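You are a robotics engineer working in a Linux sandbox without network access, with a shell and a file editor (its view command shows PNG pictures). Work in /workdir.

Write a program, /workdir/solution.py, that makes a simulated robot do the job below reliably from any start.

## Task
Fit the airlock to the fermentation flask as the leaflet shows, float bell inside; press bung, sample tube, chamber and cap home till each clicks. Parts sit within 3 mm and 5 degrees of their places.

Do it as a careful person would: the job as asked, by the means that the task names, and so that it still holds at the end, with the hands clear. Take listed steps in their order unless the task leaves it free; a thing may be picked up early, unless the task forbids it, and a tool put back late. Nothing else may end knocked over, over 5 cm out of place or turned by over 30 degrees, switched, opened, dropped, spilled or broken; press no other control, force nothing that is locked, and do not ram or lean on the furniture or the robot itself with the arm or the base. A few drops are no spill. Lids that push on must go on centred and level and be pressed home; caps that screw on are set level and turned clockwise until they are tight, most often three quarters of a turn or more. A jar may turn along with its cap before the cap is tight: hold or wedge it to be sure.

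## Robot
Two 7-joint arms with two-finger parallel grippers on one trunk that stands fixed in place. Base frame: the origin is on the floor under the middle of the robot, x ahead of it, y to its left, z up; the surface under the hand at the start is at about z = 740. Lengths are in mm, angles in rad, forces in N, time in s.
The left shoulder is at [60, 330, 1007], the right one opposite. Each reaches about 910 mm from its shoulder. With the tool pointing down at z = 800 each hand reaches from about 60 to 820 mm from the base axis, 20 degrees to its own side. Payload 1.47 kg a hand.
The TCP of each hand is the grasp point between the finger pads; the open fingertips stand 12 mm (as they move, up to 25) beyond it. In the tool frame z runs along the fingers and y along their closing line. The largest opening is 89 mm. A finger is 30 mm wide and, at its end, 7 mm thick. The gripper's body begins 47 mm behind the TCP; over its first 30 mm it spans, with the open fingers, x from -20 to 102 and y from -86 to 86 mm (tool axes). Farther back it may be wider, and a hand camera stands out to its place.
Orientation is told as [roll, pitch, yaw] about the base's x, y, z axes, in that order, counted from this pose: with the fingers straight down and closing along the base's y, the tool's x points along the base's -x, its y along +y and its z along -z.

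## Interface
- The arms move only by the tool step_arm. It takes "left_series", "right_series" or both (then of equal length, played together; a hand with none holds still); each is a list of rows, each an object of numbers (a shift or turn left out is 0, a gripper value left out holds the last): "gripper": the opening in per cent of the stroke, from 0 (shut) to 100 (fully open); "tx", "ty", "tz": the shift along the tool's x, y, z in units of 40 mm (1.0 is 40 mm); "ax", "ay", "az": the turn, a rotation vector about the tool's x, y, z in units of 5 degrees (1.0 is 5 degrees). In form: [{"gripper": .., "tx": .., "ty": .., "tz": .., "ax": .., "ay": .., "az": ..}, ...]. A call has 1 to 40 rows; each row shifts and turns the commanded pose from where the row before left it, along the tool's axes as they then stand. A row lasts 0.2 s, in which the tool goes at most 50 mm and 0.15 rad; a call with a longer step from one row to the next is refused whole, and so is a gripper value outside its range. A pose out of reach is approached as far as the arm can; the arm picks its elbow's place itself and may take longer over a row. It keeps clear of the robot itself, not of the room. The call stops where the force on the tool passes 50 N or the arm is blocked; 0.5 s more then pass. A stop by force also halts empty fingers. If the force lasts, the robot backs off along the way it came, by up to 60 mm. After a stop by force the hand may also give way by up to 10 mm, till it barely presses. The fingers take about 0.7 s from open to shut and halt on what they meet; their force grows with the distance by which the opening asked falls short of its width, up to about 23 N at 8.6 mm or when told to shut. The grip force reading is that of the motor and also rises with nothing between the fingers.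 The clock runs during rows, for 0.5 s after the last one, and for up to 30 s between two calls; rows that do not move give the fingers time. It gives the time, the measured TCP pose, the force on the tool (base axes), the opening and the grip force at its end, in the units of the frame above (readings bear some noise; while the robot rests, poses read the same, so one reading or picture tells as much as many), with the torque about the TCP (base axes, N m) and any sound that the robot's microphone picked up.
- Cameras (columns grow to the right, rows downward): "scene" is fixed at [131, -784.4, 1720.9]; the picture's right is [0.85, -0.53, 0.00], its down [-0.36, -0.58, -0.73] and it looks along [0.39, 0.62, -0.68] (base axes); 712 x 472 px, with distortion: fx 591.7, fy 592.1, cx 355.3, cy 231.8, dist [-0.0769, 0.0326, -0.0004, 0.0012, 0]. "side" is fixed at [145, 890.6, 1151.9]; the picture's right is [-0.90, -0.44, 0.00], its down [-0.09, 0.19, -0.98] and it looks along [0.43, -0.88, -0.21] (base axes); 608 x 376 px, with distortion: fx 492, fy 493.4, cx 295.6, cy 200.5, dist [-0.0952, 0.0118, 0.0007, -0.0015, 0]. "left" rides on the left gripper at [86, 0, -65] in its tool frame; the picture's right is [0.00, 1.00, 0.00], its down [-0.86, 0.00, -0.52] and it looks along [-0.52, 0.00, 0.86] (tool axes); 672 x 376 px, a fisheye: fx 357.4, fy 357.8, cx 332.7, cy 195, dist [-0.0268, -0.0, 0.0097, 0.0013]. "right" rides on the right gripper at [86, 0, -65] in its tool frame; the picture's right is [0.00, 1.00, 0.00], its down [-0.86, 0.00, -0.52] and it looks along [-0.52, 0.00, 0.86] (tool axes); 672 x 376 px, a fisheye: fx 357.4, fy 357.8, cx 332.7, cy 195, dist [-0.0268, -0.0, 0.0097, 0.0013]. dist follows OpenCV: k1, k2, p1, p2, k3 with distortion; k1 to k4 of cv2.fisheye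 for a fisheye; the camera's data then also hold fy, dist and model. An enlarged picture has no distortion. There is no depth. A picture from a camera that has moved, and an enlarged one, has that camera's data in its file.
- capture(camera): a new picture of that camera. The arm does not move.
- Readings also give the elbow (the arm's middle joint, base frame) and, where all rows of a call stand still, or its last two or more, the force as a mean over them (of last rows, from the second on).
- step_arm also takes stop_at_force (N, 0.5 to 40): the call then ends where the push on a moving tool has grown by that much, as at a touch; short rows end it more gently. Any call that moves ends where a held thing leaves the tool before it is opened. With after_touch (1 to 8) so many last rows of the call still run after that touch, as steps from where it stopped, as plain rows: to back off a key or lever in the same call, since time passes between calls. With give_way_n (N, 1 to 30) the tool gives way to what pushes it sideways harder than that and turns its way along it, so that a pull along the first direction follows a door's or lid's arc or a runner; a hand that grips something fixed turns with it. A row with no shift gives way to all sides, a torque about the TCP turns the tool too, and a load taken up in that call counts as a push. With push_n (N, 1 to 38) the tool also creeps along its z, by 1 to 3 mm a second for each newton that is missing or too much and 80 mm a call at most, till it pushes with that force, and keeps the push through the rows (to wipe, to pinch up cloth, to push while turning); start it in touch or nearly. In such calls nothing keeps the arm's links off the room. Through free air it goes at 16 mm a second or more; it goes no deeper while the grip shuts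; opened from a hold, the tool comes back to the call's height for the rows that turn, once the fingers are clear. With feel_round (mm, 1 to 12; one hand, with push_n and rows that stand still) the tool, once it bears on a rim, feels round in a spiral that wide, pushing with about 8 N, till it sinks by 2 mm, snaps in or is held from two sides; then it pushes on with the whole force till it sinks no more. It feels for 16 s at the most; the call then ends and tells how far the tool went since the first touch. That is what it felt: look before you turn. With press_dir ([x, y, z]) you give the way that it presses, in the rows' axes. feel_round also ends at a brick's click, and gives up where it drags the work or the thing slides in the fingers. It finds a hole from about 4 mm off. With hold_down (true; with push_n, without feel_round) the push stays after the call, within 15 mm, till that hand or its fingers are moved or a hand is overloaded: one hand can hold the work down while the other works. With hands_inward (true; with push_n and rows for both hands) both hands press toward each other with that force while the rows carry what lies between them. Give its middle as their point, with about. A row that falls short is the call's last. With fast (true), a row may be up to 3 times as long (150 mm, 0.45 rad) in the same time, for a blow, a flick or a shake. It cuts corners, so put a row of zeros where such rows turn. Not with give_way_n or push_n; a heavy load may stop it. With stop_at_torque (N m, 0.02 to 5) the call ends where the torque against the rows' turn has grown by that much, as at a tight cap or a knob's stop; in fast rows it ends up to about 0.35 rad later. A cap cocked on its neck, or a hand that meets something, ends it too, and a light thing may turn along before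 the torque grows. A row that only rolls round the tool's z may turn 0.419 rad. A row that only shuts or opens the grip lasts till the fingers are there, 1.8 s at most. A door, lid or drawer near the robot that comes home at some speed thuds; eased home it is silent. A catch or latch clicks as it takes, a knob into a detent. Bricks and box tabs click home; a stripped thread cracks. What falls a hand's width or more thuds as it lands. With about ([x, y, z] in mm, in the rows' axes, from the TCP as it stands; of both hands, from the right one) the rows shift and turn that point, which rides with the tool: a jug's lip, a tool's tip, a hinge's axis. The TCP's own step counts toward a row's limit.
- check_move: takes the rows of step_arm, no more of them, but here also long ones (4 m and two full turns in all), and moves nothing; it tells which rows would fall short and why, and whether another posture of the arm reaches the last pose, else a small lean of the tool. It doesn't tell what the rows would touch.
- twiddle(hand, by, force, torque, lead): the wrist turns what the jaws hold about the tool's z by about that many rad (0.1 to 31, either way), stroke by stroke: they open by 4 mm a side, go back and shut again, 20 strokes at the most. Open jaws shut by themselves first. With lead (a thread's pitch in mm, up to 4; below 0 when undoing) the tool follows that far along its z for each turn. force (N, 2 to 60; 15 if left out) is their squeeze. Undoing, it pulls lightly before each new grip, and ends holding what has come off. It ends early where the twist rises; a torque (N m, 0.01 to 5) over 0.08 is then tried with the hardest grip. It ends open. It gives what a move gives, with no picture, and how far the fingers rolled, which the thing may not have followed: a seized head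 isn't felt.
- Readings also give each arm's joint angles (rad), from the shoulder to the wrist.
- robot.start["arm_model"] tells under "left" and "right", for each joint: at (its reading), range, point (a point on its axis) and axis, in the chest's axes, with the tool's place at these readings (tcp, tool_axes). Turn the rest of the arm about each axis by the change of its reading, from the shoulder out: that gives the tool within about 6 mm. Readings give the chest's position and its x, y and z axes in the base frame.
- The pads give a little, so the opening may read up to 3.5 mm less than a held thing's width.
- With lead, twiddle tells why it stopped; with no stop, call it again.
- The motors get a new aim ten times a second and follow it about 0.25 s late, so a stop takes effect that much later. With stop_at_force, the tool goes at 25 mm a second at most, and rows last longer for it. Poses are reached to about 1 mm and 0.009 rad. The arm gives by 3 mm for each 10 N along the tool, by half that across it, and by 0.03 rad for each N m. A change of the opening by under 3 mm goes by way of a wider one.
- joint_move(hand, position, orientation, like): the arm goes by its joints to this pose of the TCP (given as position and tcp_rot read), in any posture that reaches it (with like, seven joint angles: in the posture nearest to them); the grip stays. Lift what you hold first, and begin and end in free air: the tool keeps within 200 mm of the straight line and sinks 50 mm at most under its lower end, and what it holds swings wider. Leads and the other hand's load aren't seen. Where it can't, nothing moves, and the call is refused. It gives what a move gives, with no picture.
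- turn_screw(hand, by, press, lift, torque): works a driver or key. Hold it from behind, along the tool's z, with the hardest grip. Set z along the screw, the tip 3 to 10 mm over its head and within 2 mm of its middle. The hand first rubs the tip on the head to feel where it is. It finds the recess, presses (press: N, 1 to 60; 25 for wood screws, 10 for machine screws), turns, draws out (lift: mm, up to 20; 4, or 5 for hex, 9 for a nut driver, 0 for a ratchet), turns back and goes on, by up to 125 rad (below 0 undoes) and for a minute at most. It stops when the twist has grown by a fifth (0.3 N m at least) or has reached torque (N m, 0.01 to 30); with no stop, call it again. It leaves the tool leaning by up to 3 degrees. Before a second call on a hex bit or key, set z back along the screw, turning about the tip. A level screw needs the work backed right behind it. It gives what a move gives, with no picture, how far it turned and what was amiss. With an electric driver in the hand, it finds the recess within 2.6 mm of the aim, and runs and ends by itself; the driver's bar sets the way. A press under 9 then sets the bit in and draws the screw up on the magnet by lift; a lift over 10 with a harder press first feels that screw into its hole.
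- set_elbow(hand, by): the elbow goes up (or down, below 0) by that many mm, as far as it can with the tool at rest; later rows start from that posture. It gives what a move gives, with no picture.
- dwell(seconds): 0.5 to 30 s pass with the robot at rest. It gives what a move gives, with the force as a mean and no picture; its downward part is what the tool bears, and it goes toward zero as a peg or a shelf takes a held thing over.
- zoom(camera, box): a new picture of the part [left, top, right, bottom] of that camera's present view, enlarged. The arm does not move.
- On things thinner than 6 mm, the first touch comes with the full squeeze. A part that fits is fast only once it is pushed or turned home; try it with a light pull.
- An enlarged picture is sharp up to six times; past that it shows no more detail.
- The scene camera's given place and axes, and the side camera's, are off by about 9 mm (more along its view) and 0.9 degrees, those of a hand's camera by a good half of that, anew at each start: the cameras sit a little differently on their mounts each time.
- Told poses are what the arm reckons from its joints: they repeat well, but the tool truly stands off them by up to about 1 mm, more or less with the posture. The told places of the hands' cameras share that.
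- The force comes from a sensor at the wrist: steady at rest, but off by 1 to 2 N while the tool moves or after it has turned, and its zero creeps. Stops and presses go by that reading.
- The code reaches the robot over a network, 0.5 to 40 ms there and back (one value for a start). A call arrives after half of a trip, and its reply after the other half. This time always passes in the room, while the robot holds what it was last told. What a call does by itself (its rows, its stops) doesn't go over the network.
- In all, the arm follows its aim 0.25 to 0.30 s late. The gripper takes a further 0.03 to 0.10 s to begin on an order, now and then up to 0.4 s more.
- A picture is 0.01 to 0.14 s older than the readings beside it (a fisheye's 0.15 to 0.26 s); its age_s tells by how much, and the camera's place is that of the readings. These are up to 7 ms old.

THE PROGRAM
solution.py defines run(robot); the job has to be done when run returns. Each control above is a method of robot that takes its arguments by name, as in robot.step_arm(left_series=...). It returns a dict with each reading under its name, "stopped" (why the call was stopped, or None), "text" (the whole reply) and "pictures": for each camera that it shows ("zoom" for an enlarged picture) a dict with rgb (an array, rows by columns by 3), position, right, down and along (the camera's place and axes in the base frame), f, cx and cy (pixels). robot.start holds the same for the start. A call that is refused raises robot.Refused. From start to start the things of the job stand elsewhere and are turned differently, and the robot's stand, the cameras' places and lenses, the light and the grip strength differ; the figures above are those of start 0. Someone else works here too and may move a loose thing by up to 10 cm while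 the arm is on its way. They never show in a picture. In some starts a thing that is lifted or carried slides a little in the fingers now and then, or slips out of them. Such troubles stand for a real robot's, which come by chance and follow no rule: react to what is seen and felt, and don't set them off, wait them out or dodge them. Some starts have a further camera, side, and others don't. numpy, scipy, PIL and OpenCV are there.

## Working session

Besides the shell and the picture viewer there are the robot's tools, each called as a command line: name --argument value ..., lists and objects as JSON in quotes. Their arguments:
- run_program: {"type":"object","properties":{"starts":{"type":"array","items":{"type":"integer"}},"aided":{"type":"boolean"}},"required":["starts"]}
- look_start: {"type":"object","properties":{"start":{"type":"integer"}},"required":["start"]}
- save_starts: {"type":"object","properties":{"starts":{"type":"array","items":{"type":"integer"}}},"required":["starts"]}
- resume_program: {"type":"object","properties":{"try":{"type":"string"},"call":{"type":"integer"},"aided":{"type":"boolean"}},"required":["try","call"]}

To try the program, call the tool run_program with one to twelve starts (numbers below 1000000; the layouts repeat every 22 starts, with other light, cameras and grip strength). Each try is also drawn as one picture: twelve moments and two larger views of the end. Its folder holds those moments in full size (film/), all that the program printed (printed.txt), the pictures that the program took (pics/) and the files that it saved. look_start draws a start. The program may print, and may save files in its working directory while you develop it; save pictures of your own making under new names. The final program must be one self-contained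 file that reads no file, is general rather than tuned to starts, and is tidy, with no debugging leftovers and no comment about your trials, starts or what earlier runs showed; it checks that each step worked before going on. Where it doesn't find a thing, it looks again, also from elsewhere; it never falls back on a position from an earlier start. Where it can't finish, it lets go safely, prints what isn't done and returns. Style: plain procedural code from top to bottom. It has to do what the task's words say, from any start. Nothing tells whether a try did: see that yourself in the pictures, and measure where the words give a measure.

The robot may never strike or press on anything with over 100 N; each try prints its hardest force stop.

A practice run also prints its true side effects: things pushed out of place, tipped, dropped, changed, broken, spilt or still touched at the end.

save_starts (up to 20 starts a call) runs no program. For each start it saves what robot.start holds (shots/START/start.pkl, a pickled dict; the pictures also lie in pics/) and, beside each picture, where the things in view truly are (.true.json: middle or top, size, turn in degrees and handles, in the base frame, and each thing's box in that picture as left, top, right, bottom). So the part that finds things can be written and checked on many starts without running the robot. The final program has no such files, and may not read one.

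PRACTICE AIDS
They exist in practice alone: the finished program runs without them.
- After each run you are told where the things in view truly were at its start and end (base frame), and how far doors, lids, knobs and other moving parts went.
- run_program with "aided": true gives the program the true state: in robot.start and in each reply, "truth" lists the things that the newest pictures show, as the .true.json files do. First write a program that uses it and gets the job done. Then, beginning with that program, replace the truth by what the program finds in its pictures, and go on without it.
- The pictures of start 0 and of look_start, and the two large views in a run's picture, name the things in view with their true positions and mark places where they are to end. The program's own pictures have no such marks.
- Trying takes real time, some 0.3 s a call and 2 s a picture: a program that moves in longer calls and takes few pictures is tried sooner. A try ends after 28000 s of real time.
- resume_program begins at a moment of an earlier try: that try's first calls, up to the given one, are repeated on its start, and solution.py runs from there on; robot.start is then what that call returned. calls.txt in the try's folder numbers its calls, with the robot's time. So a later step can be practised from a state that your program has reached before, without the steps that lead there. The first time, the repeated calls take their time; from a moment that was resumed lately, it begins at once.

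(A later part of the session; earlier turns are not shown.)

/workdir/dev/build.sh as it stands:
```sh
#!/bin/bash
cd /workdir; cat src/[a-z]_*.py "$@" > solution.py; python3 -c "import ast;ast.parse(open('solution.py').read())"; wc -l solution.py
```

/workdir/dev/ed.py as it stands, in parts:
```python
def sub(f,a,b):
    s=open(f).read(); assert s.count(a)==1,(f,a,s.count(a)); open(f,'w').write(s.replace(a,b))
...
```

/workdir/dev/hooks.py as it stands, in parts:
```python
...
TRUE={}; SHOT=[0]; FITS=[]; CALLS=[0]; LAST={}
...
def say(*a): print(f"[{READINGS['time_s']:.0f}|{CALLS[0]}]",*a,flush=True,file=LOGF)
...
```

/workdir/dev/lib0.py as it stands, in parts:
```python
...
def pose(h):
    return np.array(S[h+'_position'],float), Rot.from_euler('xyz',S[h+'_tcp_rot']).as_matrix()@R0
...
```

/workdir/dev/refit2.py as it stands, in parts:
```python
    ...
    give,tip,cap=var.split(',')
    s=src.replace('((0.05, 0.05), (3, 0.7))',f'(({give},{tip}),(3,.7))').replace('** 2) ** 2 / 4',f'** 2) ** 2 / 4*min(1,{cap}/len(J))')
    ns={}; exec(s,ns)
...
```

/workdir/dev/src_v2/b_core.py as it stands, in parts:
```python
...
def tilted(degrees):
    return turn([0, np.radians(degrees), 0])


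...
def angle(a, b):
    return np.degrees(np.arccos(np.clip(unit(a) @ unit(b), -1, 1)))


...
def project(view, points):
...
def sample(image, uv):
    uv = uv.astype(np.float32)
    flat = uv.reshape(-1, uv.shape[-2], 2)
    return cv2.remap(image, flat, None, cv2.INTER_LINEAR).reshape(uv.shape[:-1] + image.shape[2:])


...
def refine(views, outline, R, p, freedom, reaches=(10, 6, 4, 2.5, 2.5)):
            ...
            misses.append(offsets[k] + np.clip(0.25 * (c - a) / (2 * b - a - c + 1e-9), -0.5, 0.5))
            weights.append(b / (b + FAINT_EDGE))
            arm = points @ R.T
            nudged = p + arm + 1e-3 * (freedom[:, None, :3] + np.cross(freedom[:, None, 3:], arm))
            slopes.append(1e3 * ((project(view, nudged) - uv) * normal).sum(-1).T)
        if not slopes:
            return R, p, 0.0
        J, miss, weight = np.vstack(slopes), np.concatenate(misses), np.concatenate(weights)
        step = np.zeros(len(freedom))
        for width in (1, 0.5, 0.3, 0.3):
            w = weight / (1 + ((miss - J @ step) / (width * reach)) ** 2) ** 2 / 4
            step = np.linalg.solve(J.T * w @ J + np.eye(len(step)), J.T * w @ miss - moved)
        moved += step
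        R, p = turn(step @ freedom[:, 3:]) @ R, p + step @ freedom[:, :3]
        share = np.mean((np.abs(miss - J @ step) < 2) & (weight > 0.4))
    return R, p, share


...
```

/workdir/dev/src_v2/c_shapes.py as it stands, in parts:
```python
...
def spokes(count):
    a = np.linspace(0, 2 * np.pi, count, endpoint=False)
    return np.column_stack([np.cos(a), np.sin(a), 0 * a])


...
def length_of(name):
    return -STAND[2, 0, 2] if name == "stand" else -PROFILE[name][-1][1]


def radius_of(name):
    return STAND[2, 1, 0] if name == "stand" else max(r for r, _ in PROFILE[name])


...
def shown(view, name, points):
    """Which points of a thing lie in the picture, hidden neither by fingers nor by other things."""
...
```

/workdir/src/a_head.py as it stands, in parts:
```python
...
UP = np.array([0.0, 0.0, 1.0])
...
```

```bash
cd /workdir && cat src/g_plan.py
```

```text
# ----------------------------------------------------------------- planning

def pose_costs(hand, R, p, offsets, opening, tree, load=None):
    """For a batch of tool poses, the cost of being at each and at these offsets from it."""
    fingers, body = hand_gaps(R, p, opening, tree, load)
    cost = IMPOSSIBLE * ((fingers < 0) | (body < 6))
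    cost += 3 * sum(np.exp(-(rotvec(R @ bad.T) ** 2).sum(axis=1) / 0.6) for bad in SHUNNED) ** 4
    for offset in offsets:
        k = cost < IMPOSSIBLE
        if k.any():
            q, reached = postures(hand, R[k], (p + offset)[k])
            fingers, body = clearances(hand, q, opening, tree, load)
            crowding = (np.maximum(50 - body, 0) / 20) ** 2 + (np.maximum(20 - fingers, 0) / 15) ** 2
            cost[k] += ((strain(q) + crowding) / len(offsets)
                        + IMPOSSIBLE * (~reached | (fingers < 0) | (body < 6)))
    return cost


def overlook(robot, point, azimuth, hands=HANDS, height=430, leans=(0, 15, 30, 45)):
    """Have a hand's camera look down on a point from this height. Returns the hand, if one can."""
    options, tree = [], obstacles()
    for lean in leans:
        for turned in (0, -40, 40):
            R = tool_axes(azimuth + turned, 31 + lean)
            eye = point + height * (UP - np.tan(np.radians(lean)) * heading(azimuth + turned))
            options.append((R, eye - R @ CAMERA_PLACE, abs(lean) / 10 + abs(turned) / 30))
    R, p, bias = map(np.array, zip(*options))
    costs = np.array([bias + pose_costs(hand, R, p, [0], STROKE, tree, HELD.get(hand))
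                      + np.linalg.norm(tool_pose(hand)[1] - point) / 500 for hand in hands])
    h, k = np.unravel_index(costs.argmin(), costs.shape)
    if costs[h, k] < IMPOSSIBLE:
        reach(robot, hands[h], R[k], p[k])
        return hands[h]


def in_hand(name, tool, tcp, R, p):
    return name, tool.T @ R, (p - tcp) @ tool


def lean_of(load):
    """The angle between the fingers and the held part's axis, toward the camera's side."""
    axis = load[1][:, 2]
    return np.degrees(np.arctan2(axis[0], -axis[2]))


def finger_reach(load):
    """How far below the held part's top the fingers reach."""
    name, R, p = load
    tip = fingertip(2 * radius_of(name))
    return max((p - [x, 0, z]) @ R[:, 2] for x in (-15, 15) for z in (tip, tip - 40))


def release_top(load):
    """Where the top of a held part is once it is as far into its seat as the fingers allow."""
    name = load[0]
    short = finger_reach(load) + 1.5 - SEAT[name][2] if name in ("tube", "bell") else 0
    return seat_of(name) + max(short, 0) * UP


def entry_top(name):
    """Where the top of a part is when its lower end meets what it goes into."""
    return seat_of(name) + (length_of(name) - SEAT[name][2]) * UP


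def stand_offs(hand, load):
    """The least shifts from a part's entry, in the tool frame, at which the camera sees its seat."""
    name, tool = load[0], tool_axes(0, lean_of(load))
    base = SEAT[name][0]
    seat = skin(base, 5)
    seat = seat[seat[:, 2] > -1] + PLACES[base][1]
    found = {}
    for distance in range(15, 160, 15):
        for azimuth in (180, 135, 225, 90, 270):
            offset = 35 * UP + distance * heading(azimuth)
            tcp = entry_top(name) + offset - tool @ load[2]
            view = viewpoint(hand, tool, tcp, load, 2 * radius_of(name))
            view["things"] = {name: view["things"][name]}
            if azimuth not in found and shown(view, base, seat).mean() > 0.95:
                found[azimuth] = offset @ tool
        if len(found) > 1:
            break
    return list(found.values())


def placing_on_flask(hand, load, tree):
    """The cost, tool axes and stand-off of the best way to bring a held part into its seat."""
    name, lean, top = load[0], lean_of(load), release_top(load)
    overreach = finger_reach(load) - FINGER_ROOM.get(name, np.inf)
    best = IMPOSSIBLE, None, None
    if LEANS[0] < lean < LEANS[1] and (overreach < 2 or name == "tube"):
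        tools = np.array([tool_axes(azimuth, lean) for azimuth in range(0, 360, 15)])
        for offset in stand_offs(hand, load)[:2]:
            way = [0, entry_top(name) - top + tools @ offset]
            costs = pose_costs(hand, tools, top - tools @ load[2], way, 2 * radius_of(name) + 10, tree)
            costs += (lean / 30) ** 2 + np.linalg.norm(offset) / 50
            if costs.min() < best[0]:
                best = costs.min(), tools[costs.argmin()], tools[costs.argmin()] @ offset
    return best


def placing_on_table(hand, load, tree):
    """The cost, tool axes and TCP of the best way to set a held part down for a better grip.

    The nearer to upright it then rests the better, and its top may not point at the robot.
    """
    name, R, p = load
    spots = np.mgrid[430:700:30, -300:301:30, TABLE:TABLE + 1].reshape(3, -1).T
    merit = (np.minimum(tree.query(spots + 20 * UP)[0], 170)
             - 0.2 * np.linalg.norm(spots[:, :2] - [540, 40 * SIDE[hand]], axis=1))
    spot, middle = spots[merit.argmax()], middle_of(name, R, p)
    for rank, tilt in enumerate(RESTS[name] + (50,)):
        tools = np.array([tool_axes(azimuth, lean_of(load) - sign * tilt)
                          for azimuth in range(0, 360, 15) for sign in (1, -1)])
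        tools = tools[(tools @ R[:, 2])[:, 0] > -0.1]
        tcps = spot - tools @ middle
        tcps[:, 2] = rest_height(name, tilt) + 2 - tools[:, 2] @ p
        costs = pose_costs(hand, tools, tcps, [0, 50 * UP], 2 * radius_of(name) + 10, tree)
        if costs.min() < IMPOSSIBLE:
            return costs.min() + REGRIP * (rank + 1), tools[costs.argmin()], tcps[costs.argmin()]
    return IMPOSSIBLE, None, None


def pad_point(limits):
    """Where on the pads to take a part's axis, as (x, distance from the fingertips, margin).

    Each limit is a direction in the tool frame and how far the fingers may reach that way.
    """
    x, back = np.mgrid[-12:12.1:0.5, 0:20.1:0.5].reshape(2, -1)
    margin = np.minimum(back, 0.8 * (15 - np.abs(x)))
    for way, most in limits:
        corner = 15 * abs(way[0]) - x * way[0] + np.maximum(back * way[2], (back - 40) * way[2])
        margin[corner > most] = -1
    k = (margin + 0.02 * back - 0.02 * np.abs(x)).argmax()
    return x[k], back[k], margin[k]


def grasps(name, lean, depth):
    """Tool axes, TCPs and pad margins of the grips round a part at this lean and depth.

    Where they can, the fingers leave room for the seat or, to turn the part over, for the table.
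    """
    (R, p), width, pads, found = PLACES[name], width_at(name, depth), {}, []
    frame, middle = yawed(bearing(R[:, 2])) @ tilted(angle(R[:, 2], UP)), p - depth * R[:, 2]
    outward, _, upward = tool_axes(0, lean)
    room = (-upward, FINGER_ROOM.get(name, np.inf) - depth)
    if R[2, 2] < -0.7:
        room = (outward * np.sign(lean), width / 2 - 2)
    for tool in frame @ np.array([tool_axes(spin, lean) for spin in range(0, 360, 10)]):
        if tool[2, 2] < -0.3 and abs(tool[2, 1]) < 0.4:
            table = (-tool[2], middle[2] - TABLE - 1 - abs(tool[2, 1]) * (width / 2 + 13))
            key = tuple(np.round(tool[2] * 25))
            if key not in pads:
                pads[key] = max(pad_point([table, room]), pad_point([table]),
                                key=lambda pad: pad[2] >= 2.5)
            x, back, margin = pads[key]
            if margin >= 2.5:
                found.append((tool, middle - tool @ [x, 0, fingertip(width) - back], margin))
    return [np.array(column) for column in zip(*found)]


def hangs(name):
    """Whether a part hangs in the stand."""
    return (name in HANGING and name in PLACES and name not in FITTED
            and PLACES[name][1][2] > TABLE + length_of("stand"))


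def lift_of(name):
    """How far a part has to rise to come free."""
    return length_of(name) - HANGING[name] + 25 if hangs(name) else 50


def plan_grasp(name):
    """The hand, tool axes, TCP and opening of the grip that gets a part farthest, if there is any."""
    (R, p), tree, options = PLACES[name], obstacles(name), []
    aloft = p[2] - rest_height(name, angle(R[:, 2], UP))
    if aloft < 3:
        R, p = PLACES[name] = R, p - aloft * UP
    for rank, depth in enumerate(GRIP[name]):
        for lean in range(-180, 180, 10):
            found = grasps(name, lean, depth)
            for spare in (18, 9) if found else ():
                tools, tcps, margins = found
                opening = width_at(name, depth) + spare
                fingers, body = hand_gaps(tools, tcps, opening, tree)
                k = (fingers > 0) & (body > 6)
                bias = (2 * rank + 30 / spare + 3 * np.maximum(4.5 - margins, 0)
                        + 8 * abs(tools[:, 2, 1]) + 5 * np.minimum(tools[:, 2, 0], 0) ** 2)
                onward = (lean / 30) ** 2 if LEANS[0] < lean < LEANS[1] else REGRIP
                options += [(bias[k].min() + onward, hand, opening, tools[k], tcps[k], bias[k])
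                            for hand in HANDS if k.any()]
    best = (IMPOSSIBLE,)
    for least, hand, opening, tools, tcps, bias in sorted(options, key=lambda option: option[0]):
        if least > best[0]:
            break
        way = [0, -25 * tools[:, :, 2], -80 * tools[:, :, 2], lift_of(name) * UP]
        costs = bias + pose_costs(hand, tools, tcps, way, opening, tree)
        k = costs.argmin()
        if costs[k] < best[0]:
            load = in_hand(name, tools[k], tcps[k], R, p)
            onward = placing_on_flask(hand, load, tree)[0]
            if onward >= IMPOSSIBLE and best[0] > costs[k] + REGRIP:
                onward = placing_on_table(hand, load, tree)[0]
            if costs[k] + onward < best[0]:
                best = costs[k] + onward, hand, tools[k], tcps[k], opening
    return best[1:]


def tip_poses(tilts, opening):
    """Tool axes all round at these tilts, each with the way from the TCP to the lowest fingertip edge."""
    tilts, azimuths = np.repeat(tilts, 24), np.tile(range(0, 360, 15), len(tilts))
    tools = np.array([tool_axes(*angles) for angles in zip(azimuths, tilts)])
    return tools, tools[:, :, 2] * fingertip(opening) - tools[:, :, 0] * 15 * np.sign(tilts)[:, None]


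def plan_push(name):
    """The hand, tool axes, TCP and shift with which shut fingertips push a part into the open."""
    (R, p), options = PLACES[name], []
    everything, others, fixed = obstacles(), obstacles(name), obstacles(name, "bell", "cap")
    points, (tools, toes) = skin(name, 5) @ R.T + p, tip_poses((0, 20, 40, 60, -25), 0)
    for way in spokes(24):
        room = [fixed.query(points + d * way)[0].min() for d in (0, 7, 15, 35, 50, 70)]
        for count, stroke in ((3, 15), (4, 35), (6, 70)):
            if min(room[1:count]) < min(room[0], 10) - 1.5:
                break
            goal = p + stroke * way
            merit = (min(others.query(goal)[0], 70) / 7 + 2 * abs(way @ R[:, 2])
                     - np.linalg.norm(goal[:2] - [560, 0]) / 50)
            for share in (0.5, 0.3, 0.1) if name in HANGING else (0.5,):
                spot = p - share * length_of(name) * R[:, 2]
                in_line = points[np.abs((points - spot) @ np.cross(way, UP)) < 12]
                for lead in (10, 20):
                    toe = spot + way * (((in_line - spot) @ way).min() - lead)
                    tcps, push = np.r_[toe[:2], TABLE + 2] - toes, (lead + stroke) * way
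                    fingers, body = hand_gaps(tools, tcps, 0, everything)
                    options += [(merit + min(body[k], 30) / 10, tools[k], tcps[k], push)
                                for k in np.flatnonzero((fingers > 0) & (body > 6))]
    options.sort(key=lambda option: -option[0])
    for first in range(0, len(options), 300):
        merits, tools, tcps, pushes = map(np.array, zip(*options[first:first + 300]))
        way = [pushes, pushes / 2, 0, 60 * UP, pushes + 60 * UP]
        costs = np.array([pose_costs(hand, tools, tcps, way, 0, others) for hand in HANDS]) - merits
        h, k = np.unravel_index(costs.argmin(), costs.shape)
        if costs[h, k] < REGRIP:
            return HANDS[h], tools[k], tcps[k], pushes[k]
    raise Trouble(f"no hand can get at the {name}")


def plan_press(name, opening):
    """The hand, tool axes and TCP with which the fingertips stand just over a part's top."""
    tools, toes = tip_poses((0, 15, 30, 45), opening)
    tcps, tilts = PLACES[name][1] + 6 * UP - toes, np.arccos(-tools[:, 2, 2])
    costs = np.array([pose_costs(hand, tools, tcps, [0, 50 * UP], opening, obstacles()) + 4 * tilts
                      for hand in HANDS])
    h, k = np.unravel_index(costs.argmin(), costs.shape)
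    if costs[h, k] >= IMPOSSIBLE:
        raise Trouble(f"no hand can press on the {name}")
    return HANDS[h], tools[k], tcps[k]
```

```bash
cd /workdir && cat src/h_job.py; cat dev/hooks.py dev/drop.py; cat dev/lg.sh dev/ed.py
```

```text
# ------------------------------------------------------------------ the job

def search_view(robot, hand, fallen):
    view = take_picture(robot, hand)
    for name in THINGS:
        if name in LOST:
            view["things"] = {other: PLACES[other] for other in PLACES if other not in LOST}
            search(robot, hand, view, name, fallen and name in SEAT)
    return view


def check_ends(robot, name):
    """Look at a hollow part from one end, to tell its top from its open end."""
    R, p = PLACES[name]
    azimuth, leans = (0, (0, 25)) if abs(R[2, 2]) > 0.7 else (wrap(2 * bearing(R[:, 2])) / 2, (45, -45))
    hand = overlook(robot, middle_of(name, R, p), azimuth, HANDS, 260, leans)
    if hand:
        view = close_up(robot, hand, landmarks(name, R, p), 10)
        R, p, share = fit_resting(view, name, [(R, p)], 10)
        if share > GOOD_FIT:
            note_place(name, *right_way_round(view, name, R, p))


def find_lost(robot, fallen=True):
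    """Look from one place after another, first where they last were, until all things are found."""
    doubtful = [name for name in HOLLOW if name in LOST and fallen]
    last = [PLACES[name][1][:2] for name in THINGS if name in LOST and name in PLACES]
    for x, y, azimuth in [(*spot, turned) for spot in last[:1] for turned in (0, 90, -90)] + LOOKOUTS:
        if LOST:
            hand = overlook(robot, np.array([x, y, TABLE]), azimuth)
            if hand:
                search_view(robot, hand, fallen)
    if LOST:
        raise Trouble("not found: " + ", ".join(LOST))
    for name in doubtful:
        check_ends(robot, name)


def survey(robot):
    """Go over the table with both hands' cameras: calibrate them and find what is there."""
    LOST.update(THINGS)
    views = []
    for hand in HANDS:
        calibrated = False
        for x in (700, 550, 420):
            if overlook(robot, np.array([x, 200 * SIDE[hand], TABLE]), 0, [hand], 460):
                calibrated = calibrated or calibrate_camera(robot, hand)
                views.append(search_view(robot, hand, False))
        if not calibrated:
            raise Trouble(f"the {hand} camera does not show its fingers")
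    find_lost(robot, False)
    map_clutter(views)


def check_place(robot, hand, name, span, guesses=None):
    """Make sure that a thing is where it was, and note its place more exactly."""
    for wide in (span, span + 12):
        R, p, share = look_for(robot, hand, name, guesses or [PLACES[name]], wide)
        if share > GOOD_FIT:
            return note_place(name, R, p)
    if name in FITTED:
        LOST.add("flask")
    elif name == "stand" or hangs(name):
        LOST.update(["stand"] + [part for part in HANGING if hangs(part)])
    else:
        LOST.add(name)
    raise Trouble(f"the {name} is not where it was")


def see_load(hand, view, slack):
    """Note how the held part sits in the fingers, which may be up to slack mm off."""
    name, (tool, tcp), (R, p) = HELD[hand][0], tool_pose(hand), held_pose(hand)
    pivot = tcp + tool[:, 2] * (fingertip(READINGS[hand + "_opening"]) - 6)
    axis, across, aside = R[:, 2], tool[:, 1], unit(np.cross(R[:, 2], tool[:, 1]))
    tips = [turn(np.radians(a) * across) for a in sorted(range(-slack, slack + 1), key=abs)]
    freedom = twists([3 * axis, across, 3 * aside], [3 * across, aside])
    R, p, share = fit(view, name, [(tip @ R, pivot + tip @ (p - pivot)) for tip in tips],
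                      slack * axis, slack / 2 * aside, freedom)
    if share > GOOD_FIT:
        HELD[hand] = in_hand(name, tool, tcp, R, p)
    return share > GOOD_FIT


def check_grip(robot, hand, least, most):
    """Make sure that the fingers stand as far apart as their part needs."""
    if not least < READINGS[hand + "_opening"] < most:
        name = HELD[hand][0]
        SHUNNED.append(tool_pose(hand)[0])
        lose_load(hand)
        set_fingers(robot, hand, READINGS[hand + "_opening"] + 12)
        raise Trouble(f"the {name} is not in the fingers")


def check_load(robot, hand):
    """Make sure that the fingers still hold their part, and see how it sits."""
    name, (R, p) = HELD[hand][0], held_pose(hand)
    view = close_up(robot, hand, skin(name, 6) @ R.T + p, 6)
    check_grip(robot, hand, 2, STROKE)
    if not see_load(hand, view, 4) and not see_load(hand, view, 14):
        lay_down(robot, hand)
        raise Trouble(f"the {name} cannot be made out in the fingers")


def look_before(robot, hand, name):
    """From above, make sure that a part and the tall things round it are where they were."""
    if overlook(robot, np.r_[middle_of(name, *PLACES[name])[:2], TABLE], 0, [hand]):
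        for thing in ("flask", "stand"):
            if in_sight(hand, thing, *PLACES[thing]):
                check_place(robot, hand, thing, 10)


def push_clear(robot, name):
    """Push a part that cannot be gripped where it lies into the open."""
    hand, tool, tcp, push = plan_push(name)
    set_fingers(robot, hand, 0)
    reach(robot, hand, tool, tcp + 60 * UP)
    LOST.add(name)
    SHUNNED.append(tool)
    move(robot, hand, tool, tcp - 5 * UP, 4, guard=3)
    if tool_pose(hand)[1][2] < tcp[2] + 4:
        shift(robot, hand, 2 * UP)
        shift(robot, hand, push, 4, guard=5)
    shift(robot, hand, 60 * UP - 5 * unit(push), 12)


def pick_up(robot, name, hand, tool, tcp, opening):
    """Close a hand on a part, looking at it on the way, and lift it."""
    R0, p0 = PLACES[name]
    set_fingers(robot, hand, opening)
    look_before(robot, hand, name)
    reach(robot, hand, tool, tcp - 80 * tool[:, 2])
    for back, span in ((25, 10), (0, 5), (0, 4)):
        check_place(robot, hand, name, span)
        R, p = PLACES[name]
        spin = swing(R0[:, 2], R[:, 2])
        aim = spin @ tool, p + spin @ (tcp - p0 - back * tool[:, 2])
        if move(robot, hand, *aim, 5, guard=5):
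            if back or np.linalg.norm(tool_pose(hand)[1] - aim[1]) > 3:
                SHUNNED.append(tool)
                LOST.add(name)
                raise Trouble(f"the hand met something on its way to the {name}")
            shift(robot, hand, 0.7 * UP)
            break
    else:
        settle(robot, hand, *aim)
    set_fingers(robot, hand, 0)
    height = lift_of(name)
    HELD[hand] = in_hand(name, *tool_pose(hand), *PLACES.pop(name))
    check_grip(robot, hand, 2 * radius_of(name) - 4.5, 2 * radius_of(name) + 4.5)
    if shift(robot, hand, height * UP, 5, guard=8):
        SHUNNED.append(tool)
        move(robot, hand, *aim, 5, guard=8)
        LOST.add(let_go(robot, hand))
        raise Trouble(f"the {name} does not come free")
    check_load(robot, hand)


def let_go(robot, hand):
    """Open the fingers and raise them. Returns the part that they held."""
    name = HELD[hand][0]
    PLACES[name] = held_pose(hand)
    del HELD[hand]
    set_fingers(robot, hand, READINGS[hand + "_opening"] + 12)
    shift(robot, hand, 50 * UP, 12)
    return name


def lay_down(robot, hand):
    """Set the held part down on open table."""
    cost, tool, tcp = placing_on_table(hand, HELD[hand], obstacles())
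    if cost >= IMPOSSIBLE:
        raise Trouble(f"there is no place to set the {HELD[hand][0]} down")
    reach(robot, hand, tool, tcp + 50 * UP)
    name, (R, p) = HELD[hand][0], held_pose(hand)
    lowest = (skin(name) @ R.T + p)[:, 2].min()
    shift(robot, hand, (TABLE - lowest) * UP, 4, guard=3)
    LOST.add(let_go(robot, hand))


def bring_to(robot, hand, top):
    """Bring the held part upright to where its top is at this point."""
    (tool, tcp), (R, p) = tool_pose(hand), held_pose(hand)
    righting = swing(R[:, 2], UP)
    aim = righting @ tool, top + righting @ (tcp - p)
    if move(robot, hand, *aim, 5, guard=6):
        SHUNNED.append(tool)
        raise Trouble(f"the {HELD[hand][0]} met something over the flask")
    return aim


def line_up(robot, hand, tool, stand_off):
    """Carry the held part to the flask and bring it upright just over its seat."""
    name = HELD[hand][0]
    reach(robot, hand, tool, entry_top(name) + stand_off - tool @ HELD[hand][2])
    for span, offset in ((10, stand_off), (3, stand_off * UP)):
        check_load(robot, hand)
        check_place(robot, hand, SEAT[name][0], span)
        bring_to(robot, hand, entry_top(name) + offset)
    settle(robot, hand, *bring_to(robot, hand, entry_top(name) + 4 * UP))


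def clicked():
    return any("snap" in sound or "click" in sound for sound in SOUNDS)


def bear_down(robot, hand, rest, steps):
    """Push down in small steps until there is a click or the push is firm."""
    for _ in range(steps):
        if not clicked() and (force_on(hand) - rest)[2] < 28:
            shift(robot, hand, -1.5 * UP)


def check_seat(robot, hand, name):
    """See how far a part has sunk into its seat."""
    check_place(robot, hand, name, 3, seat_guesses(name, PLACES[name][1][2] - seat_of(name)[2]))


def insert(robot, hand):
    """Lower the held part into its seat, press it if the grip allows, and let go."""
    name, goal, rest = HELD[hand][0], release_top(HELD[hand]), force_on(hand)
    shift(robot, hand, (goal - held_pose(hand)[1]) * UP, 4, guard=6)
    height = held_pose(hand)[1][2]
    if height > entry_top(name)[2] - 4:
        SHUNNED.append(tool_pose(hand)[0])
        raise Trouble(f"the {name} met something on its way in")
    if name == "bell":
        settle(robot, hand, *bring_to(robot, hand, goal))
    elif height < seat_of(name)[2] + 4:
        bear_down(robot, hand, rest, 10)
    check_seat(robot, hand, let_go(robot, hand))


def press_home(robot, name):
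    """Press a part that stands in its seat home with the fingertips."""
    opening = 23 if name == "chamber" else 0
    hand, tool, tcp = plan_press(name, opening)
    set_fingers(robot, hand, 60)
    reach(robot, hand, tool, tcp + 50 * UP)
    before = PLACES[name][1]
    check_place(robot, hand, name, 6)
    set_fingers(robot, hand, opening)
    rest = force_on(hand)
    if not move(robot, hand, tool, tcp + PLACES[name][1] - before, 5, guard=6):
        shift(robot, hand, (seat_of(name)[2] - PLACES[name][1][2] - 6) * UP, 3, guard=6)
    bear_down(robot, hand, rest, 12)
    shift(robot, hand, 60 * UP, 12)
    set_fingers(robot, hand, 60)
    check_seat(robot, hand, name)


def in_seat(name):
    """Whether a part stands upright in its seat, home or not."""
    (R, p), seat = PLACES[name], seat_of(name)
    highest = seat[2] + 6 if name == "bell" else entry_top(name)[2]
    return angle(R[:, 2], UP) < 8 and np.hypot(*(p - seat)[:2]) < 6 and seat[2] - 6 < p[2] < highest


def advance(robot, name):
    """Take a part as far toward its seat as one grip gets it. Returns whether it sits home."""
    find_lost(robot)
    if not HELD and not in_seat(name):
        grasp = plan_grasp(name)
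        if not grasp:
            return push_clear(robot, name)
        pick_up(robot, name, *grasp)
    for hand in list(HELD):
        cost, tool, stand_off = placing_on_flask(hand, HELD[hand], obstacles())
        if cost >= IMPOSSIBLE:
            return lay_down(robot, hand)
        line_up(robot, hand, tool, stand_off)
        insert(robot, hand)
    if name != "bell" and not clicked() and in_seat(name):
        press_home(robot, name)
    return in_seat(name) and (name == "bell" or clicked())


def assemble(robot, name):
    SOUNDS.clear()
    SHUNNED.clear()
    for _ in range(ATTEMPTS):
        try:
            for hand in HANDS:
                back_off(robot, hand)
            if advance(robot, name):
                return FITTED.append(name)
        except (Trouble, robot.Refused) as trouble:
            print(f"{name}: {trouble}")
    raise Trouble(f"the {name} would not go in")


def run(robot):
    load_robot(robot.start)
    try:
        for hand in HANDS:
            change_posture(robot, hand, *park_pose(hand))
        survey(robot)
        for name in SEAT:
            assemble(robot, name)
    except (Trouble, robot.Refused) as trouble:
        print("Not done:", ", ".join(name for name in SEAT if name not in FITTED), "-", trouble)
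    try:
        for hand in HANDS:
            back_off(robot, hand)
        for hand in list(HELD):
            lay_down(robot, hand)
        for hand in HANDS:
            park(robot, hand)
    except (Trouble, robot.Refused) as trouble:
        print("The hands are not put away:", trouble)


# ======================= development hooks
import pickle,time,traceback
np.set_printoptions(precision=1,suppress=True,linewidth=200)
TRUE={}; SHOT=[0]; FITS=[]; CALLS=[0]; LAST={}
LOGF=open('log.txt','w')
def say(*a): print(f"[{READINGS['time_s']:.0f}|{CALLS[0]}]",*a,flush=True,file=LOGF)
_act=act
def act(robot,control,**k):
    CALLS[0]+=1
    r=_act(robot,control,**k)
    if control in('capture','zoom'):
        TRUE.clear()
        for t in r.get('truth') or []:
            n=t['name'].split()[-1]
            if t['name']!='sachet stand' and n in THINGS:
                TRUE[n]=t
                if n in LAST and n in PLACES and n not in FITTED and np.linalg.norm(np.subtract(t['centre'],LAST[n][1]))>6 and LAST[n][2]: say('   MOVED',n,LAST[n][:2],'->',t['centre'],t.get('tilt'))
                LAST[n]=(CALLS[0],t['centre'],n in PLACES or not PLACES)
    if r.get('heard'): say('   HEARD',r['heard'])
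    if r.get('stopped'): say('   STOP',r['stopped'][:80],np.array(r['left_wrist_force']),np.array(r['right_wrist_force']))
    if 'short' in r['text']: say('   SHORT',[l for l in r['text'].split('\n') if 'short' in l])
    return r
def packed(view):
    v={k:x for k,x in view.items() if isinstance(k,str) and k!='hsv'}; v['rgb']=cv2.imencode('.jpg',v['rgb'],[1,95])[1]; v['things']=dict(v['things']); return v
_fit=fit
def fit(view,name,guesses,a,b,freedom,**k):
    t0=time.process_time()
    R,p,share=_fit(view,name,guesses,a,b,freedom,**k)
    im=np.clip(view['rgb'][:,:,::-1]*1.3,0,255).astype(np.uint8).copy()
    P,T=outline(name,view,R,p,90)
    if len(P):
        for u,v in project(view,P@R.T+p): cv2.circle(im,(int(u*8),int(v*8)),9,(0,255,255),-1,cv2.LINE_AA,3)
    SHOT[0]+=1; cv2.putText(im,f'{SHOT[0]} {name} {share:.2f}',(5,25),0,.8,(255,255,255),2); cv2.imwrite(f'f{SHOT[0]:03d}_{name}.jpg',im)
    pickle.dump((packed(view),name,guesses,(a,b),dict(HELD),(R,p,share),TRUE.get(name)),open(f'f{SHOT[0]:03d}.pkl','wb'))
    e=''
    if name in TRUE:
        c=p-R[:,2]*length_of(name)/2; e=f"err {c-TRUE[name]['centre']} tilt {TRUE[name].get('tilt')}"
    g=guesses[0]
    say(f"   fit{SHOT[0]} {name} {share:.2f} n{len(P)} {p} d{p-g[1]} tilt {angle(R[:,2],UP):.1f} {e} cpu {time.process_time()-t0:.1f}")
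    return R,p,share
_search=search
def search(robot,hand,view,name,fallen):
    if fallen: pickle.dump((packed(view),name,dict(PLACES),set(LOST),list(CLUTTER),TRUE.get(name)),open(f'w{CALLS[0]:03d}_{name}.pkl','wb'))
    return _search(robot,hand,view,name,fallen)
def traced(f):
    def g(*a,**k):
        t0=time.process_time()
        try: r=f(*a,**k)
        except Trouble as e:
            say('TROUBLE in',f.__name__,e); raise
        x=r if isinstance(r,(str,bool)) else ''
        if f.__name__=='plan_grasp' and r:
            ld=in_hand(a[0],r[1],r[2],*PLACES[a[0]]); x=f"{r[0]} az {bearing(np.cross(UP,r[1][:,1])):.0f} tilt {angle(r[1][:,2],-UP):.0f} lean {lean_of(ld):.0f} reach {finger_reach(ld):.0f} open {r[3]:.0f}"
        say(f.__name__,[x for x in a if isinstance(x,str)],'->',x,f'cpu {time.process_time()-t0:.1f}')
        return r
    return g
for n in 'calibrate_camera survey plan_grasp pick_up push_clear line_up press_home insert assemble lay_down'.split():
    if n in globals(): globals()[n]=traced(globals()[n])
_follow=follow
def follow(robot,hand,poses,guard=None):
    r=_follow(robot,hand,poses,guard)
    if hand in HELD and (len(poses)<=2 or guard): say('      top',held_pose(hand)[1],'F',force_on(hand),READINGS[hand+'_opening'])
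    elif guard: say('      tcp',tool_pose(hand)[1],'miss',tool_pose(hand)[1]-poses[-1][1],'F',force_on(hand),'q',np.array(READINGS[hand+'_joint angles']))
    return r
_find_lost=find_lost
def find_lost(robot,*a,**k):
    pickle.dump((READINGS['time_s'],ARMS,{h:{k:v for k,v in c.items()} for h,c in CAMERAS.items()},PLACES,LOST,HELD,FITTED,CLUTTER),open(f'state{CALLS[0]:03d}.pkl','wb'))
    return _find_lost(robot,*a,**k)
_run=run
def run(robot):
    try: _run(robot)
    except Exception: say(traceback.format_exc()); raise
    say('END',FITTED,f'cpu {time.process_time():.0f}')

    print('RESULT',FITTED)


# forced drops (development only)
DROPPED=set(); RNG=[]
DROP_PARTS=("bung","tube","chamber","bell","cap")
_pick_up=pick_up
def pick_up(robot,name,hand,*a):
    _pick_up(robot,name,hand,*a)
    if not RNG: RNG.append(np.random.default_rng(int(abs(robot.start['left_position'][0]*1000+robot.start['right_position'][1]*10))+SALT))
    rng=RNG[0]
    if name in DROPPED or name not in DROP_PARTS: return
    DROPPED.add(name)
    tool,tcp=tool_pose(hand); tree=obstacles()
    for _ in range(60):
        R=tool_axes(bearing(np.cross(UP,tool[:,1]))+rng.uniform(-40,40),rng.uniform(-45,75))
        lean=angle((R@HELD[hand][1])[:,2],UP)
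        p=np.array([rng.uniform(480,680),tcp[1]+rng.uniform(-130,130),TABLE+length_of(name)+rng.uniform(40,150)])
        if lean>15 and pose_costs(hand,R[None],p[None],[0,50*UP],60,tree,HELD[hand])[0]<6 and tree.query(p*[1,1,0]+[0,0,760])[0]>35: break
    else: return
    reach(robot,hand,R,p)
    say('FORCED DROP',name,p,f'lean {lean:.0f}')
    set_fingers(robot,hand,READINGS[hand+'_opening']+15)
    lose_load(hand)
    raise Trouble('forced drop')
SALT=1
#!/bin/bash
# usage: lg.sh run from to
awk -F'[][|]' -v a=$2 -v b=$3 '$3>=a && $3<=b' /workdir/runs/$1/log.txt | sed 's/  */ /g; s/\[ /[/g; s/ \]/]/g; s/ cpu 0\.[0-9]$//' | cut -c1-${4:-170}
def sub(f,a,b):
    s=open(f).read(); assert s.count(a)==1,(f,a,s.count(a)); open(f,'w').write(s.replace(a,b))
def between(f,a,b,new):
    s=open(f).read(); i=s.index(a); j=s.index(b,i) if b else len(s); open(f,'w').write(s[:i]+new+s[j:])
A,B,C,D,E,F,G,H=['/workdir/src/'+n+'.py' for n in 'a_head b_core c_shapes d_robot e_look f_fit g_plan h_job'.split()]
```

```bash
cd /workdir && python3 - <<'E'
exec(open('dev/ed.py').read())
sub(F,"((0.05, 0.05), (3, 0.7))","((0.5, 0.5), (3, 0.7))")
sub(B,"""        step = np.zeros(len(freedom))
        for width in (1, 0.5, 0.3, 0.3):
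            w = weight / (1 + ((miss - J @ step) / (width * reach)) ** 2) ** 2 / 4
""","""        step, trust = np.zeros(len(freedom)), min(0.25, 25 / len(J))
        for width in (1, 0.5, 0.3, 0.3):
            w = trust * weight / (1 + ((miss - J @ step) / (width * reach)) ** 2) ** 2
""")
s=open('dev/hooks.py').read()
s=s.replace("_search=search\n","""_fit_resting=fit_resting
def fit_resting(view,name,guesses,span):
    R,p,share=_fit_resting(view,name,guesses,span)
    if name in TRUE: say(f"      rest {name} {share:.2f} {p} err {p-R[:,2]*length_of(name)/2-TRUE[name]['centre']} tilt {angle(R[:,2],UP):.0f}/{TRUE[name].get('tilt')}")
    return R,p,share
_rwr=right_way_round
def right_way_round(view,name,R,p):
    twins = [(R, p), (R @ tilted(180), p - length_of(name) * R[:, 2])]
    twins.sort(key=lambda pose: angle(pose[0][:, 2], view["eye"] - pose[1]))
    (facing, top), turned = twins
    disc = np.vstack([spokes(24) * r for r in np.linspace(2, radius_of(name) - 2.5, 4)])
    points = disc @ facing.T + top
    image = cv2.GaussianBlur(view["rgb"].astype(np.float32), (0, 0), 1.5).sum(axis=2)
    dark, bright = np.percentile(np.log(sample(image, project(view, points)) + 30), [10, 90])
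    R2,p2=_rwr(view,name,R,p)
    say(f"   ENDS {name} spread {bright-dark:.2f} view angle {angle(facing[:,2],view['eye']-top):.0f} shown {shown(view,name,points).mean():.2f} axis {R2[:,2]*10} truth {TRUE.get(name)}")
    return R2,p2
_search=search
""",1)
open('dev/hooks.py','w').write(s)
E
dev/build.sh dev/hooks.py; ls runs | tail -5
```

```text
1702 solution.py
021_start1
021_start2
021_start4
021_start6
021_start7
```

View /workdir/start0/pics/000_scene.png

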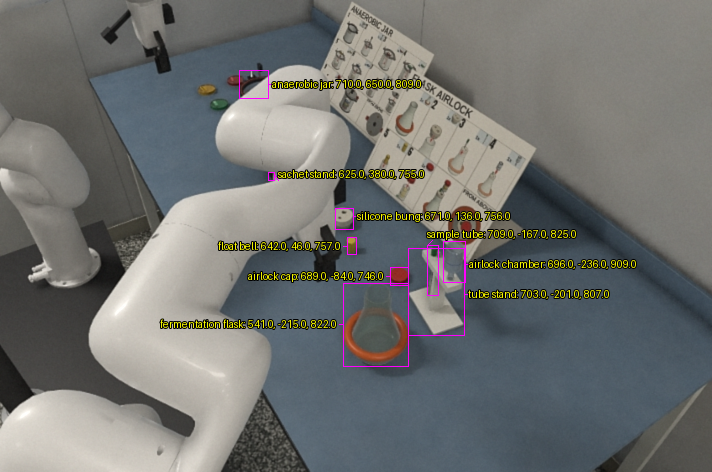

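run_program --starts '[0,6,7,16,17,18,19,20]' --aided true

```text
start 0: the program ran to its end; ended at 109 s after 80 calls; force stops 0; side effects: none; picture: runs/022_start0/film.png
truly, at the start (base frame, mm): fermentation flask middle [541.0, -215.0, 822.0], turned 152.0 degrees; float bell middle [642.0, 46.0, 757.0], turned 11.0 degrees; silicone bung middle [671.0, 136.0, 756.0], turned 34.0 degrees; sample tube middle [709.0, -167.0, 825.0], turned -100.0 degrees; airlock chamber middle [696.0, -236.0, 909.0], turned -100.0 degrees; airlock cap middle [689.0, -84.0, 746.0], turned -94.0 degrees; clamp nut middle [590.0, 615.0, 748.0], turned 0.0 degrees; gas sachet middle [625.0, 380.0, 792.0], turned -90.0 degrees; culture dish middle [615.0, 510.0, 747.0], turned -75.0 degrees; sachet stand middle [625.0, 380.0, 755.0], turned -90.0 degrees; tube stand middle [703.0, -201.0, 807.0], turned -100.0 degrees; anaerobic jar middle [710.0, 650.0, 809.0], turned -90.0 degrees
truly, at the end (base frame, mm): fermentation flask middle [541.0, -215.0, 822.0], turned 152.0 degrees; float bell middle [642.0, 46.0, 757.0], turned 11.0 degrees; silicone bung middle [541.0, -215.0, 905.0], turned 42.0 degrees; sample tube middle [709.0, -167.0, 825.0], turned -100.0 degrees; airlock chamber middle [696.0, -236.0, 909.0], turned -100.0 degrees; airlock cap middle [689.0, -84.0, 746.0], turned -94.0 degrees; tube stand middle [703.0, -201.0, 807.0], turned -100.0 degrees
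tube: a pose is out of reach
tube: a pose is out of reach
tube: a pose is out of reach
tube: a pose is out of reach
tube: a pose is out of reach
tube: a pose is out of reach
tube: a pose is out of reach
tube: a pose is out of reach
tube: a pose is out of reach
tube: a pose is out of reach
tube: a pose is out of reach
tube: a pose is out of reach
Not done: tube, chamber, bell, cap - the tube would not go in
The hands are not put away: a pose is out of reach
RESULT ['bung']

start 6: the program ran to its end; ended at 297 s after 210 calls; force stops 0; side effects: none; picture: runs/022_start6/film.png
truly, at the start (base frame, mm): fermentation flask middle [701.0, 40.0, 822.0], turned -63.0 degrees; float bell middle [533.0, 25.0, 757.0], turned -91.0 degrees; silicone bung middle [416.0, 216.0, 756.0], turned -133.0 degrees; sample tube middle [632.0, -211.0, 825.0], turned -110.0 degrees; airlock chamber middle [608.0, -277.0, 909.0], turned -110.0 degrees; airlock cap middle [464.0, -105.0, 746.0], turned -164.0 degrees; gas sachet middle [525.0, 430.0, 792.0], turned -90.0 degrees; tube stand middle [620.0, -244.0, 807.0], turned -110.0 degrees; sachet stand middle [525.0, 430.0, 755.0], turned -90.0 degrees
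truly, at the end (base frame, mm): fermentation flask middle [701.0, 40.0, 822.0], turned -63.0 degrees; float bell middle [701.0, 29.0, 978.0], turned -131.0 degrees; silicone bung middle [701.0, 40.0, 905.0], turned -85.0 degrees; sample tube middle [700.0, 52.0, 871.0], turned -5.0 degrees; airlock chamber middle [702.0, 30.0, 955.0], turned -93.0 degrees; airlock cap middle [702.0, 30.0, 1005.0], turned -108.0 degrees; gas sachet middle [525.0, 430.0, 792.0], turned -90.0 degrees; clamp nut middle [490.0, 665.0, 748.0], turned 0.0 degrees; culture dish middle [515.0, 560.0, 747.0], turned -75.0 degrees
RESULT ['bung', 'tube', 'chamber', 'bell', 'cap']

start 7: the program ran to its end; ended at 257 s after 177 calls; force stops 0; side effects: none; picture: runs/022_start7/film.png
truly, at the start (base frame, mm): fermentation flask middle [722.0, -76.0, 822.0], turned 93.0 degrees; float bell middle [696.0, 33.0, 757.0], turned -133.0 degrees; silicone bung middle [722.0, 220.0, 756.0], turned -171.0 degrees; sample tube middle [666.0, -187.0, 825.0], turned -86.0 degrees; airlock chamber middle [671.0, -257.0, 909.0], turned -86.0 degrees; airlock cap middle [480.0, 46.0, 746.0], turned 179.0 degrees; gas sachet middle [575.0, 380.0, 792.0], turned -90.0 degrees
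truly, at the end (base frame, mm): fermentation flask middle [722.0, -76.0, 822.0], turned 92.0 degrees; float bell middle [696.0, 33.0, 757.0], turned -133.0 degrees; silicone bung middle [722.0, -76.0, 905.0], turned 180.0 degrees; sample tube middle [734.0, -76.0, 871.0], turned -12.0 degrees; airlock chamber middle [712.0, -76.0, 955.0], turned -90.0 degrees; airlock cap middle [480.0, 46.0, 746.0], turned 179.0 degrees; tube stand middle [668.0, -222.0, 807.0], turned -86.0 degrees; airlock leaflet middle [978.0, -3.0, 873.0], turned -90.0 degrees; clamp nut middle [540.0, 615.0, 748.0], turned 0.0 degrees
bung: stopped in row 14 (left hand): the held thing left the tool; the commanded pose is now the measured one
bell: a pose is out of reach
bell: a pose is out of reach
bell: a pose is out of reach
bell: a pose is out of reach
bell: a pose is out of reach
bell: a pose is out of reach
bell: a pose is out of reach
bell: a pose is out of reach
bell: a pose is out of reach
bell: a pose is out of reach
bell: a pose is out of reach
bell: a pose is out of reach
Not done: bell, cap - the bell would not go in
The hands are not put away: a pose is out of reach
RESULT ['bung', 'tube', 'chamber']

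start 16: the program ran to its end; ended at 155 s after 114 calls; force stops 0; side effects: none; picture: runs/022_start16/film.png
truly, at the start (base frame, mm): fermentation flask middle [649.0, -105.0, 822.0], turned 7.0 degrees; float bell middle [538.0, 87.0, 757.0], turned 158.0 degrees; silicone bung middle [448.0, 169.0, 756.0], turned 69.0 degrees; sample tube middle [581.0, -244.0, 825.0], turned -103.0 degrees; airlock chamber middle [565.0, -312.0, 909.0], turned -103.0 degrees; airlock cap middle [529.0, -1.0, 746.0], turned -136.0 degrees; tube stand middle [573.0, -278.0, 807.0], turned -103.0 degrees
truly, at the end (base frame, mm): fermentation flask middle [650.0, -105.0, 822.0], turned 7.0 degrees; float bell middle [538.0, 87.0, 757.0], turned 158.0 degrees; silicone bung middle [650.0, -105.0, 905.0], turned 43.0 degrees; sample tube middle [640.0, -113.0, 871.0], turned -36.0 degrees; airlock chamber middle [565.0, -312.0, 909.0], turned -103.0 degrees; airlock cap middle [529.0, -1.0, 746.0], turned -136.0 degrees; tube stand middle [573.0, -278.0, 807.0], turned -103.0 degrees; clamp nut middle [490.0, 615.0, 748.0], turned 0.0 degrees; airlock leaflet middle [915.0, 68.0, 873.0], turned -85.0 degrees; culture dish middle [515.0, 510.0, 747.0], turned -75.0 degrees
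chamber: a pose is out of reach
chamber: a pose is out of reach
chamber: a pose is out of reach
chamber: a pose is out of reach
chamber: a pose is out of reach
chamber: a pose is out of reach
chamber: a pose is out of reach
chamber: a pose is out of reach
chamber: a pose is out of reach
chamber: a pose is out of reach
chamber: a pose is out of reach
chamber: a pose is out of reach
Not done: chamber, bell, cap - the chamber would not go in
The hands are not put away: a pose is out of reach
RESULT ['bung', 'tube']

start 17: the program ran to its end; ended at 397 s after 289 calls; force stops 0; side effects: none; picture: runs/022_start17/film.png
truly, at the start (base frame, mm): fermentation flask middle [718.0, 212.0, 822.0], turned 176.0 degrees; float bell middle [574.0, 5.0, 757.0], turned 97.0 degrees; silicone bung middle [478.0, 88.0, 756.0], turned 81.0 degrees; sample tube middle [601.0, -156.0, 825.0], turned -75.0 degrees; airlock chamber middle [620.0, -223.0, 909.0], turned -75.0 degrees; airlock cap middle [404.0, 38.0, 746.0], turned -163.0 degrees; tube stand middle [611.0, -190.0, 807.0], turned -75.0 degrees
truly, at the end (base frame, mm): fermentation flask middle [718.0, 212.0, 822.0], turned 176.0 degrees; float bell middle [717.0, 222.0, 978.0], turned 148.0 degrees; silicone bung middle [718.0, 212.0, 905.0], turned 94.0 degrees; sample tube middle [719.0, 200.0, 871.0], turned -140.0 degrees; airlock chamber middle [718.0, 222.0, 955.0], turned -52.0 degrees; airlock cap middle [404.0, 38.0, 746.0], turned -163.0 degrees; airlock leaflet middle [922.0, 168.0, 873.0], turned -96.0 degrees; gas sachet middle [525.0, 480.0, 792.0], turned -90.0 degrees
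tube: stopped in row 14 (left hand): the held thing left the tool; the commanded pose is now the measured one
tube: stopped in row 8 (left hand): the held thing left the tool; the commanded pose is now the measured one
tube: stopped in row 9 (left hand): the held thing left the tool; the commanded pose is now the measured one
cap: a pose is out of reach
cap: a pose is out of reach
cap: a pose is out of reach
cap: a pose is out of reach
cap: a pose is out of reach
cap: a pose is out of reach
cap: a pose is out of reach
cap: a pose is out of reach
cap: a pose is out of reach
cap: a pose is out of reach
cap: a pose is out of reach
cap: a pose is out of reach
Not done: cap - the cap would not go in
The hands are not put away: a pose is out of reach
RESULT ['bung', 'tube', 'chamber', 'bell']

start 18: the program ran to its end; ended at 112 s after 66 calls; force stops 0; side effects: none; picture: runs/022_start18/film.png
truly, at the start (base frame, mm): fermentation flask middle [595.0, -6.0, 822.0], turned 82.0 degrees; float bell middle [658.0, 185.0, 757.0], turned -1.0 degrees; silicone bung middle [552.0, 186.0, 756.0], turned 79.0 degrees; sample tube middle [570.0, -276.0, 825.0], turned -97.0 degrees; airlock chamber middle [562.0, -345.0, 909.0], turned -97.0 degrees; airlock cap middle [381.0, -127.0, 746.0], turned -178.0 degrees; tube stand middle [566.0, -311.0, 807.0], turned -97.0 degrees
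truly, at the end (base frame, mm): fermentation flask middle [595.0, -6.0, 822.0], turned 82.0 degrees; float bell middle [658.0, 185.0, 757.0], turned -1.0 degrees; silicone bung middle [552.0, 186.0, 756.0], turned 79.0 degrees; sample tube middle [570.0, -276.0, 825.0], turned -97.0 degrees; airlock chamber middle [562.0, -345.0, 909.0], turned -97.0 degrees; airlock cap middle [381.0, -127.0, 746.0], turned -178.0 degrees; clamp nut middle [490.0, 615.0, 748.0], turned 0.0 degrees; culture dish middle [515.0, 510.0, 747.0], turned -75.0 degrees
Not done: bung, tube, chamber, bell, cap - not found: chamber
RESULT []

start 19: the program ran to its end; ended at 290 s after 216 calls; force stops 0; side effects: none; picture: runs/022_start19/film.png
truly, at the start (base frame, mm): fermentation flask middle [566.0, -95.0, 822.0], turned 160.0 degrees; float bell middle [432.0, -114.0, 757.0], turned -89.0 degrees; silicone bung middle [749.0, 134.0, 756.0], turned -49.0 degrees; sample tube middle [719.0, -201.0, 825.0], turned -101.0 degrees; airlock chamber middle [706.0, -270.0, 909.0], turned -101.0 degrees; airlock cap middle [432.0, -236.0, 746.0], turned -76.0 degrees
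truly, at the end (base frame, mm): fermentation flask middle [566.0, -96.0, 822.0], turned 160.0 degrees; float bell middle [570.0, -105.0, 978.0], turned -120.0 degrees; silicone bung middle [566.0, -96.0, 905.0], turned -62.0 degrees; sample tube middle [560.0, -85.0, 871.0], turned -33.0 degrees; airlock chamber middle [571.0, -104.0, 955.0], turned -89.0 degrees; airlock cap middle [571.0, -104.0, 1005.0], turned -89.0 degrees; clamp nut middle [490.0, 615.0, 748.0], turned 0.0 degrees; culture dish middle [515.0, 510.0, 747.0], turned -75.0 degrees
RESULT ['bung', 'tube', 'chamber', 'bell', 'cap']

start 20: the program ran to its end; ended at 113 s after 81 calls; force stops 0; side effects: none; picture: runs/022_start20/film.png
truly, at the start (base frame, mm): fermentation flask middle [653.0, 1.0, 822.0], turned -130.0 degrees; float bell middle [521.0, -25.0, 757.0], turned -164.0 degrees; silicone bung middle [706.0, 258.0, 756.0], turned 143.0 degrees; sample tube middle [717.0, -155.0, 825.0], turned -115.0 degrees; airlock chamber middle [687.0, -218.0, 909.0], turned -115.0 degrees; airlock cap middle [356.0, 34.0, 746.0], turned 121.0 degrees
truly, at the end (base frame, mm): fermentation flask middle [653.0, 1.0, 822.0], turned -130.0 degrees; float bell middle [521.0, -25.0, 757.0], turned -164.0 degrees; silicone bung middle [653.0, 1.0, 905.0], turned 124.0 degrees; sample tube middle [717.0, -155.0, 825.0], turned -115.0 degrees; airlock chamber middle [687.0, -218.0, 909.0], turned -115.0 degrees; airlock cap middle [356.0, 34.0, 746.0], turned 121.0 degrees; tube stand middle [702.0, -186.0, 807.0], turned -115.0 degrees; airlock leaflet middle [918.0, 119.0, 873.0], turned -99.0 degrees
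tube: a pose is out of reach
tube: a pose is out of reach
tube: a pose is out of reach
tube: a pose is out of reach
tube: a pose is out of reach
tube: a pose is out of reach
tube: a pose is out of reach
tube: a pose is out of reach
tube: a pose is out of reach
tube: a pose is out of reach
tube: a pose is out of reach
tube: a pose is out of reach
Not done: tube, chamber, bell, cap - the tube would not go in
The hands are not put away: a pose is out of reach
RESULT ['bung']
```

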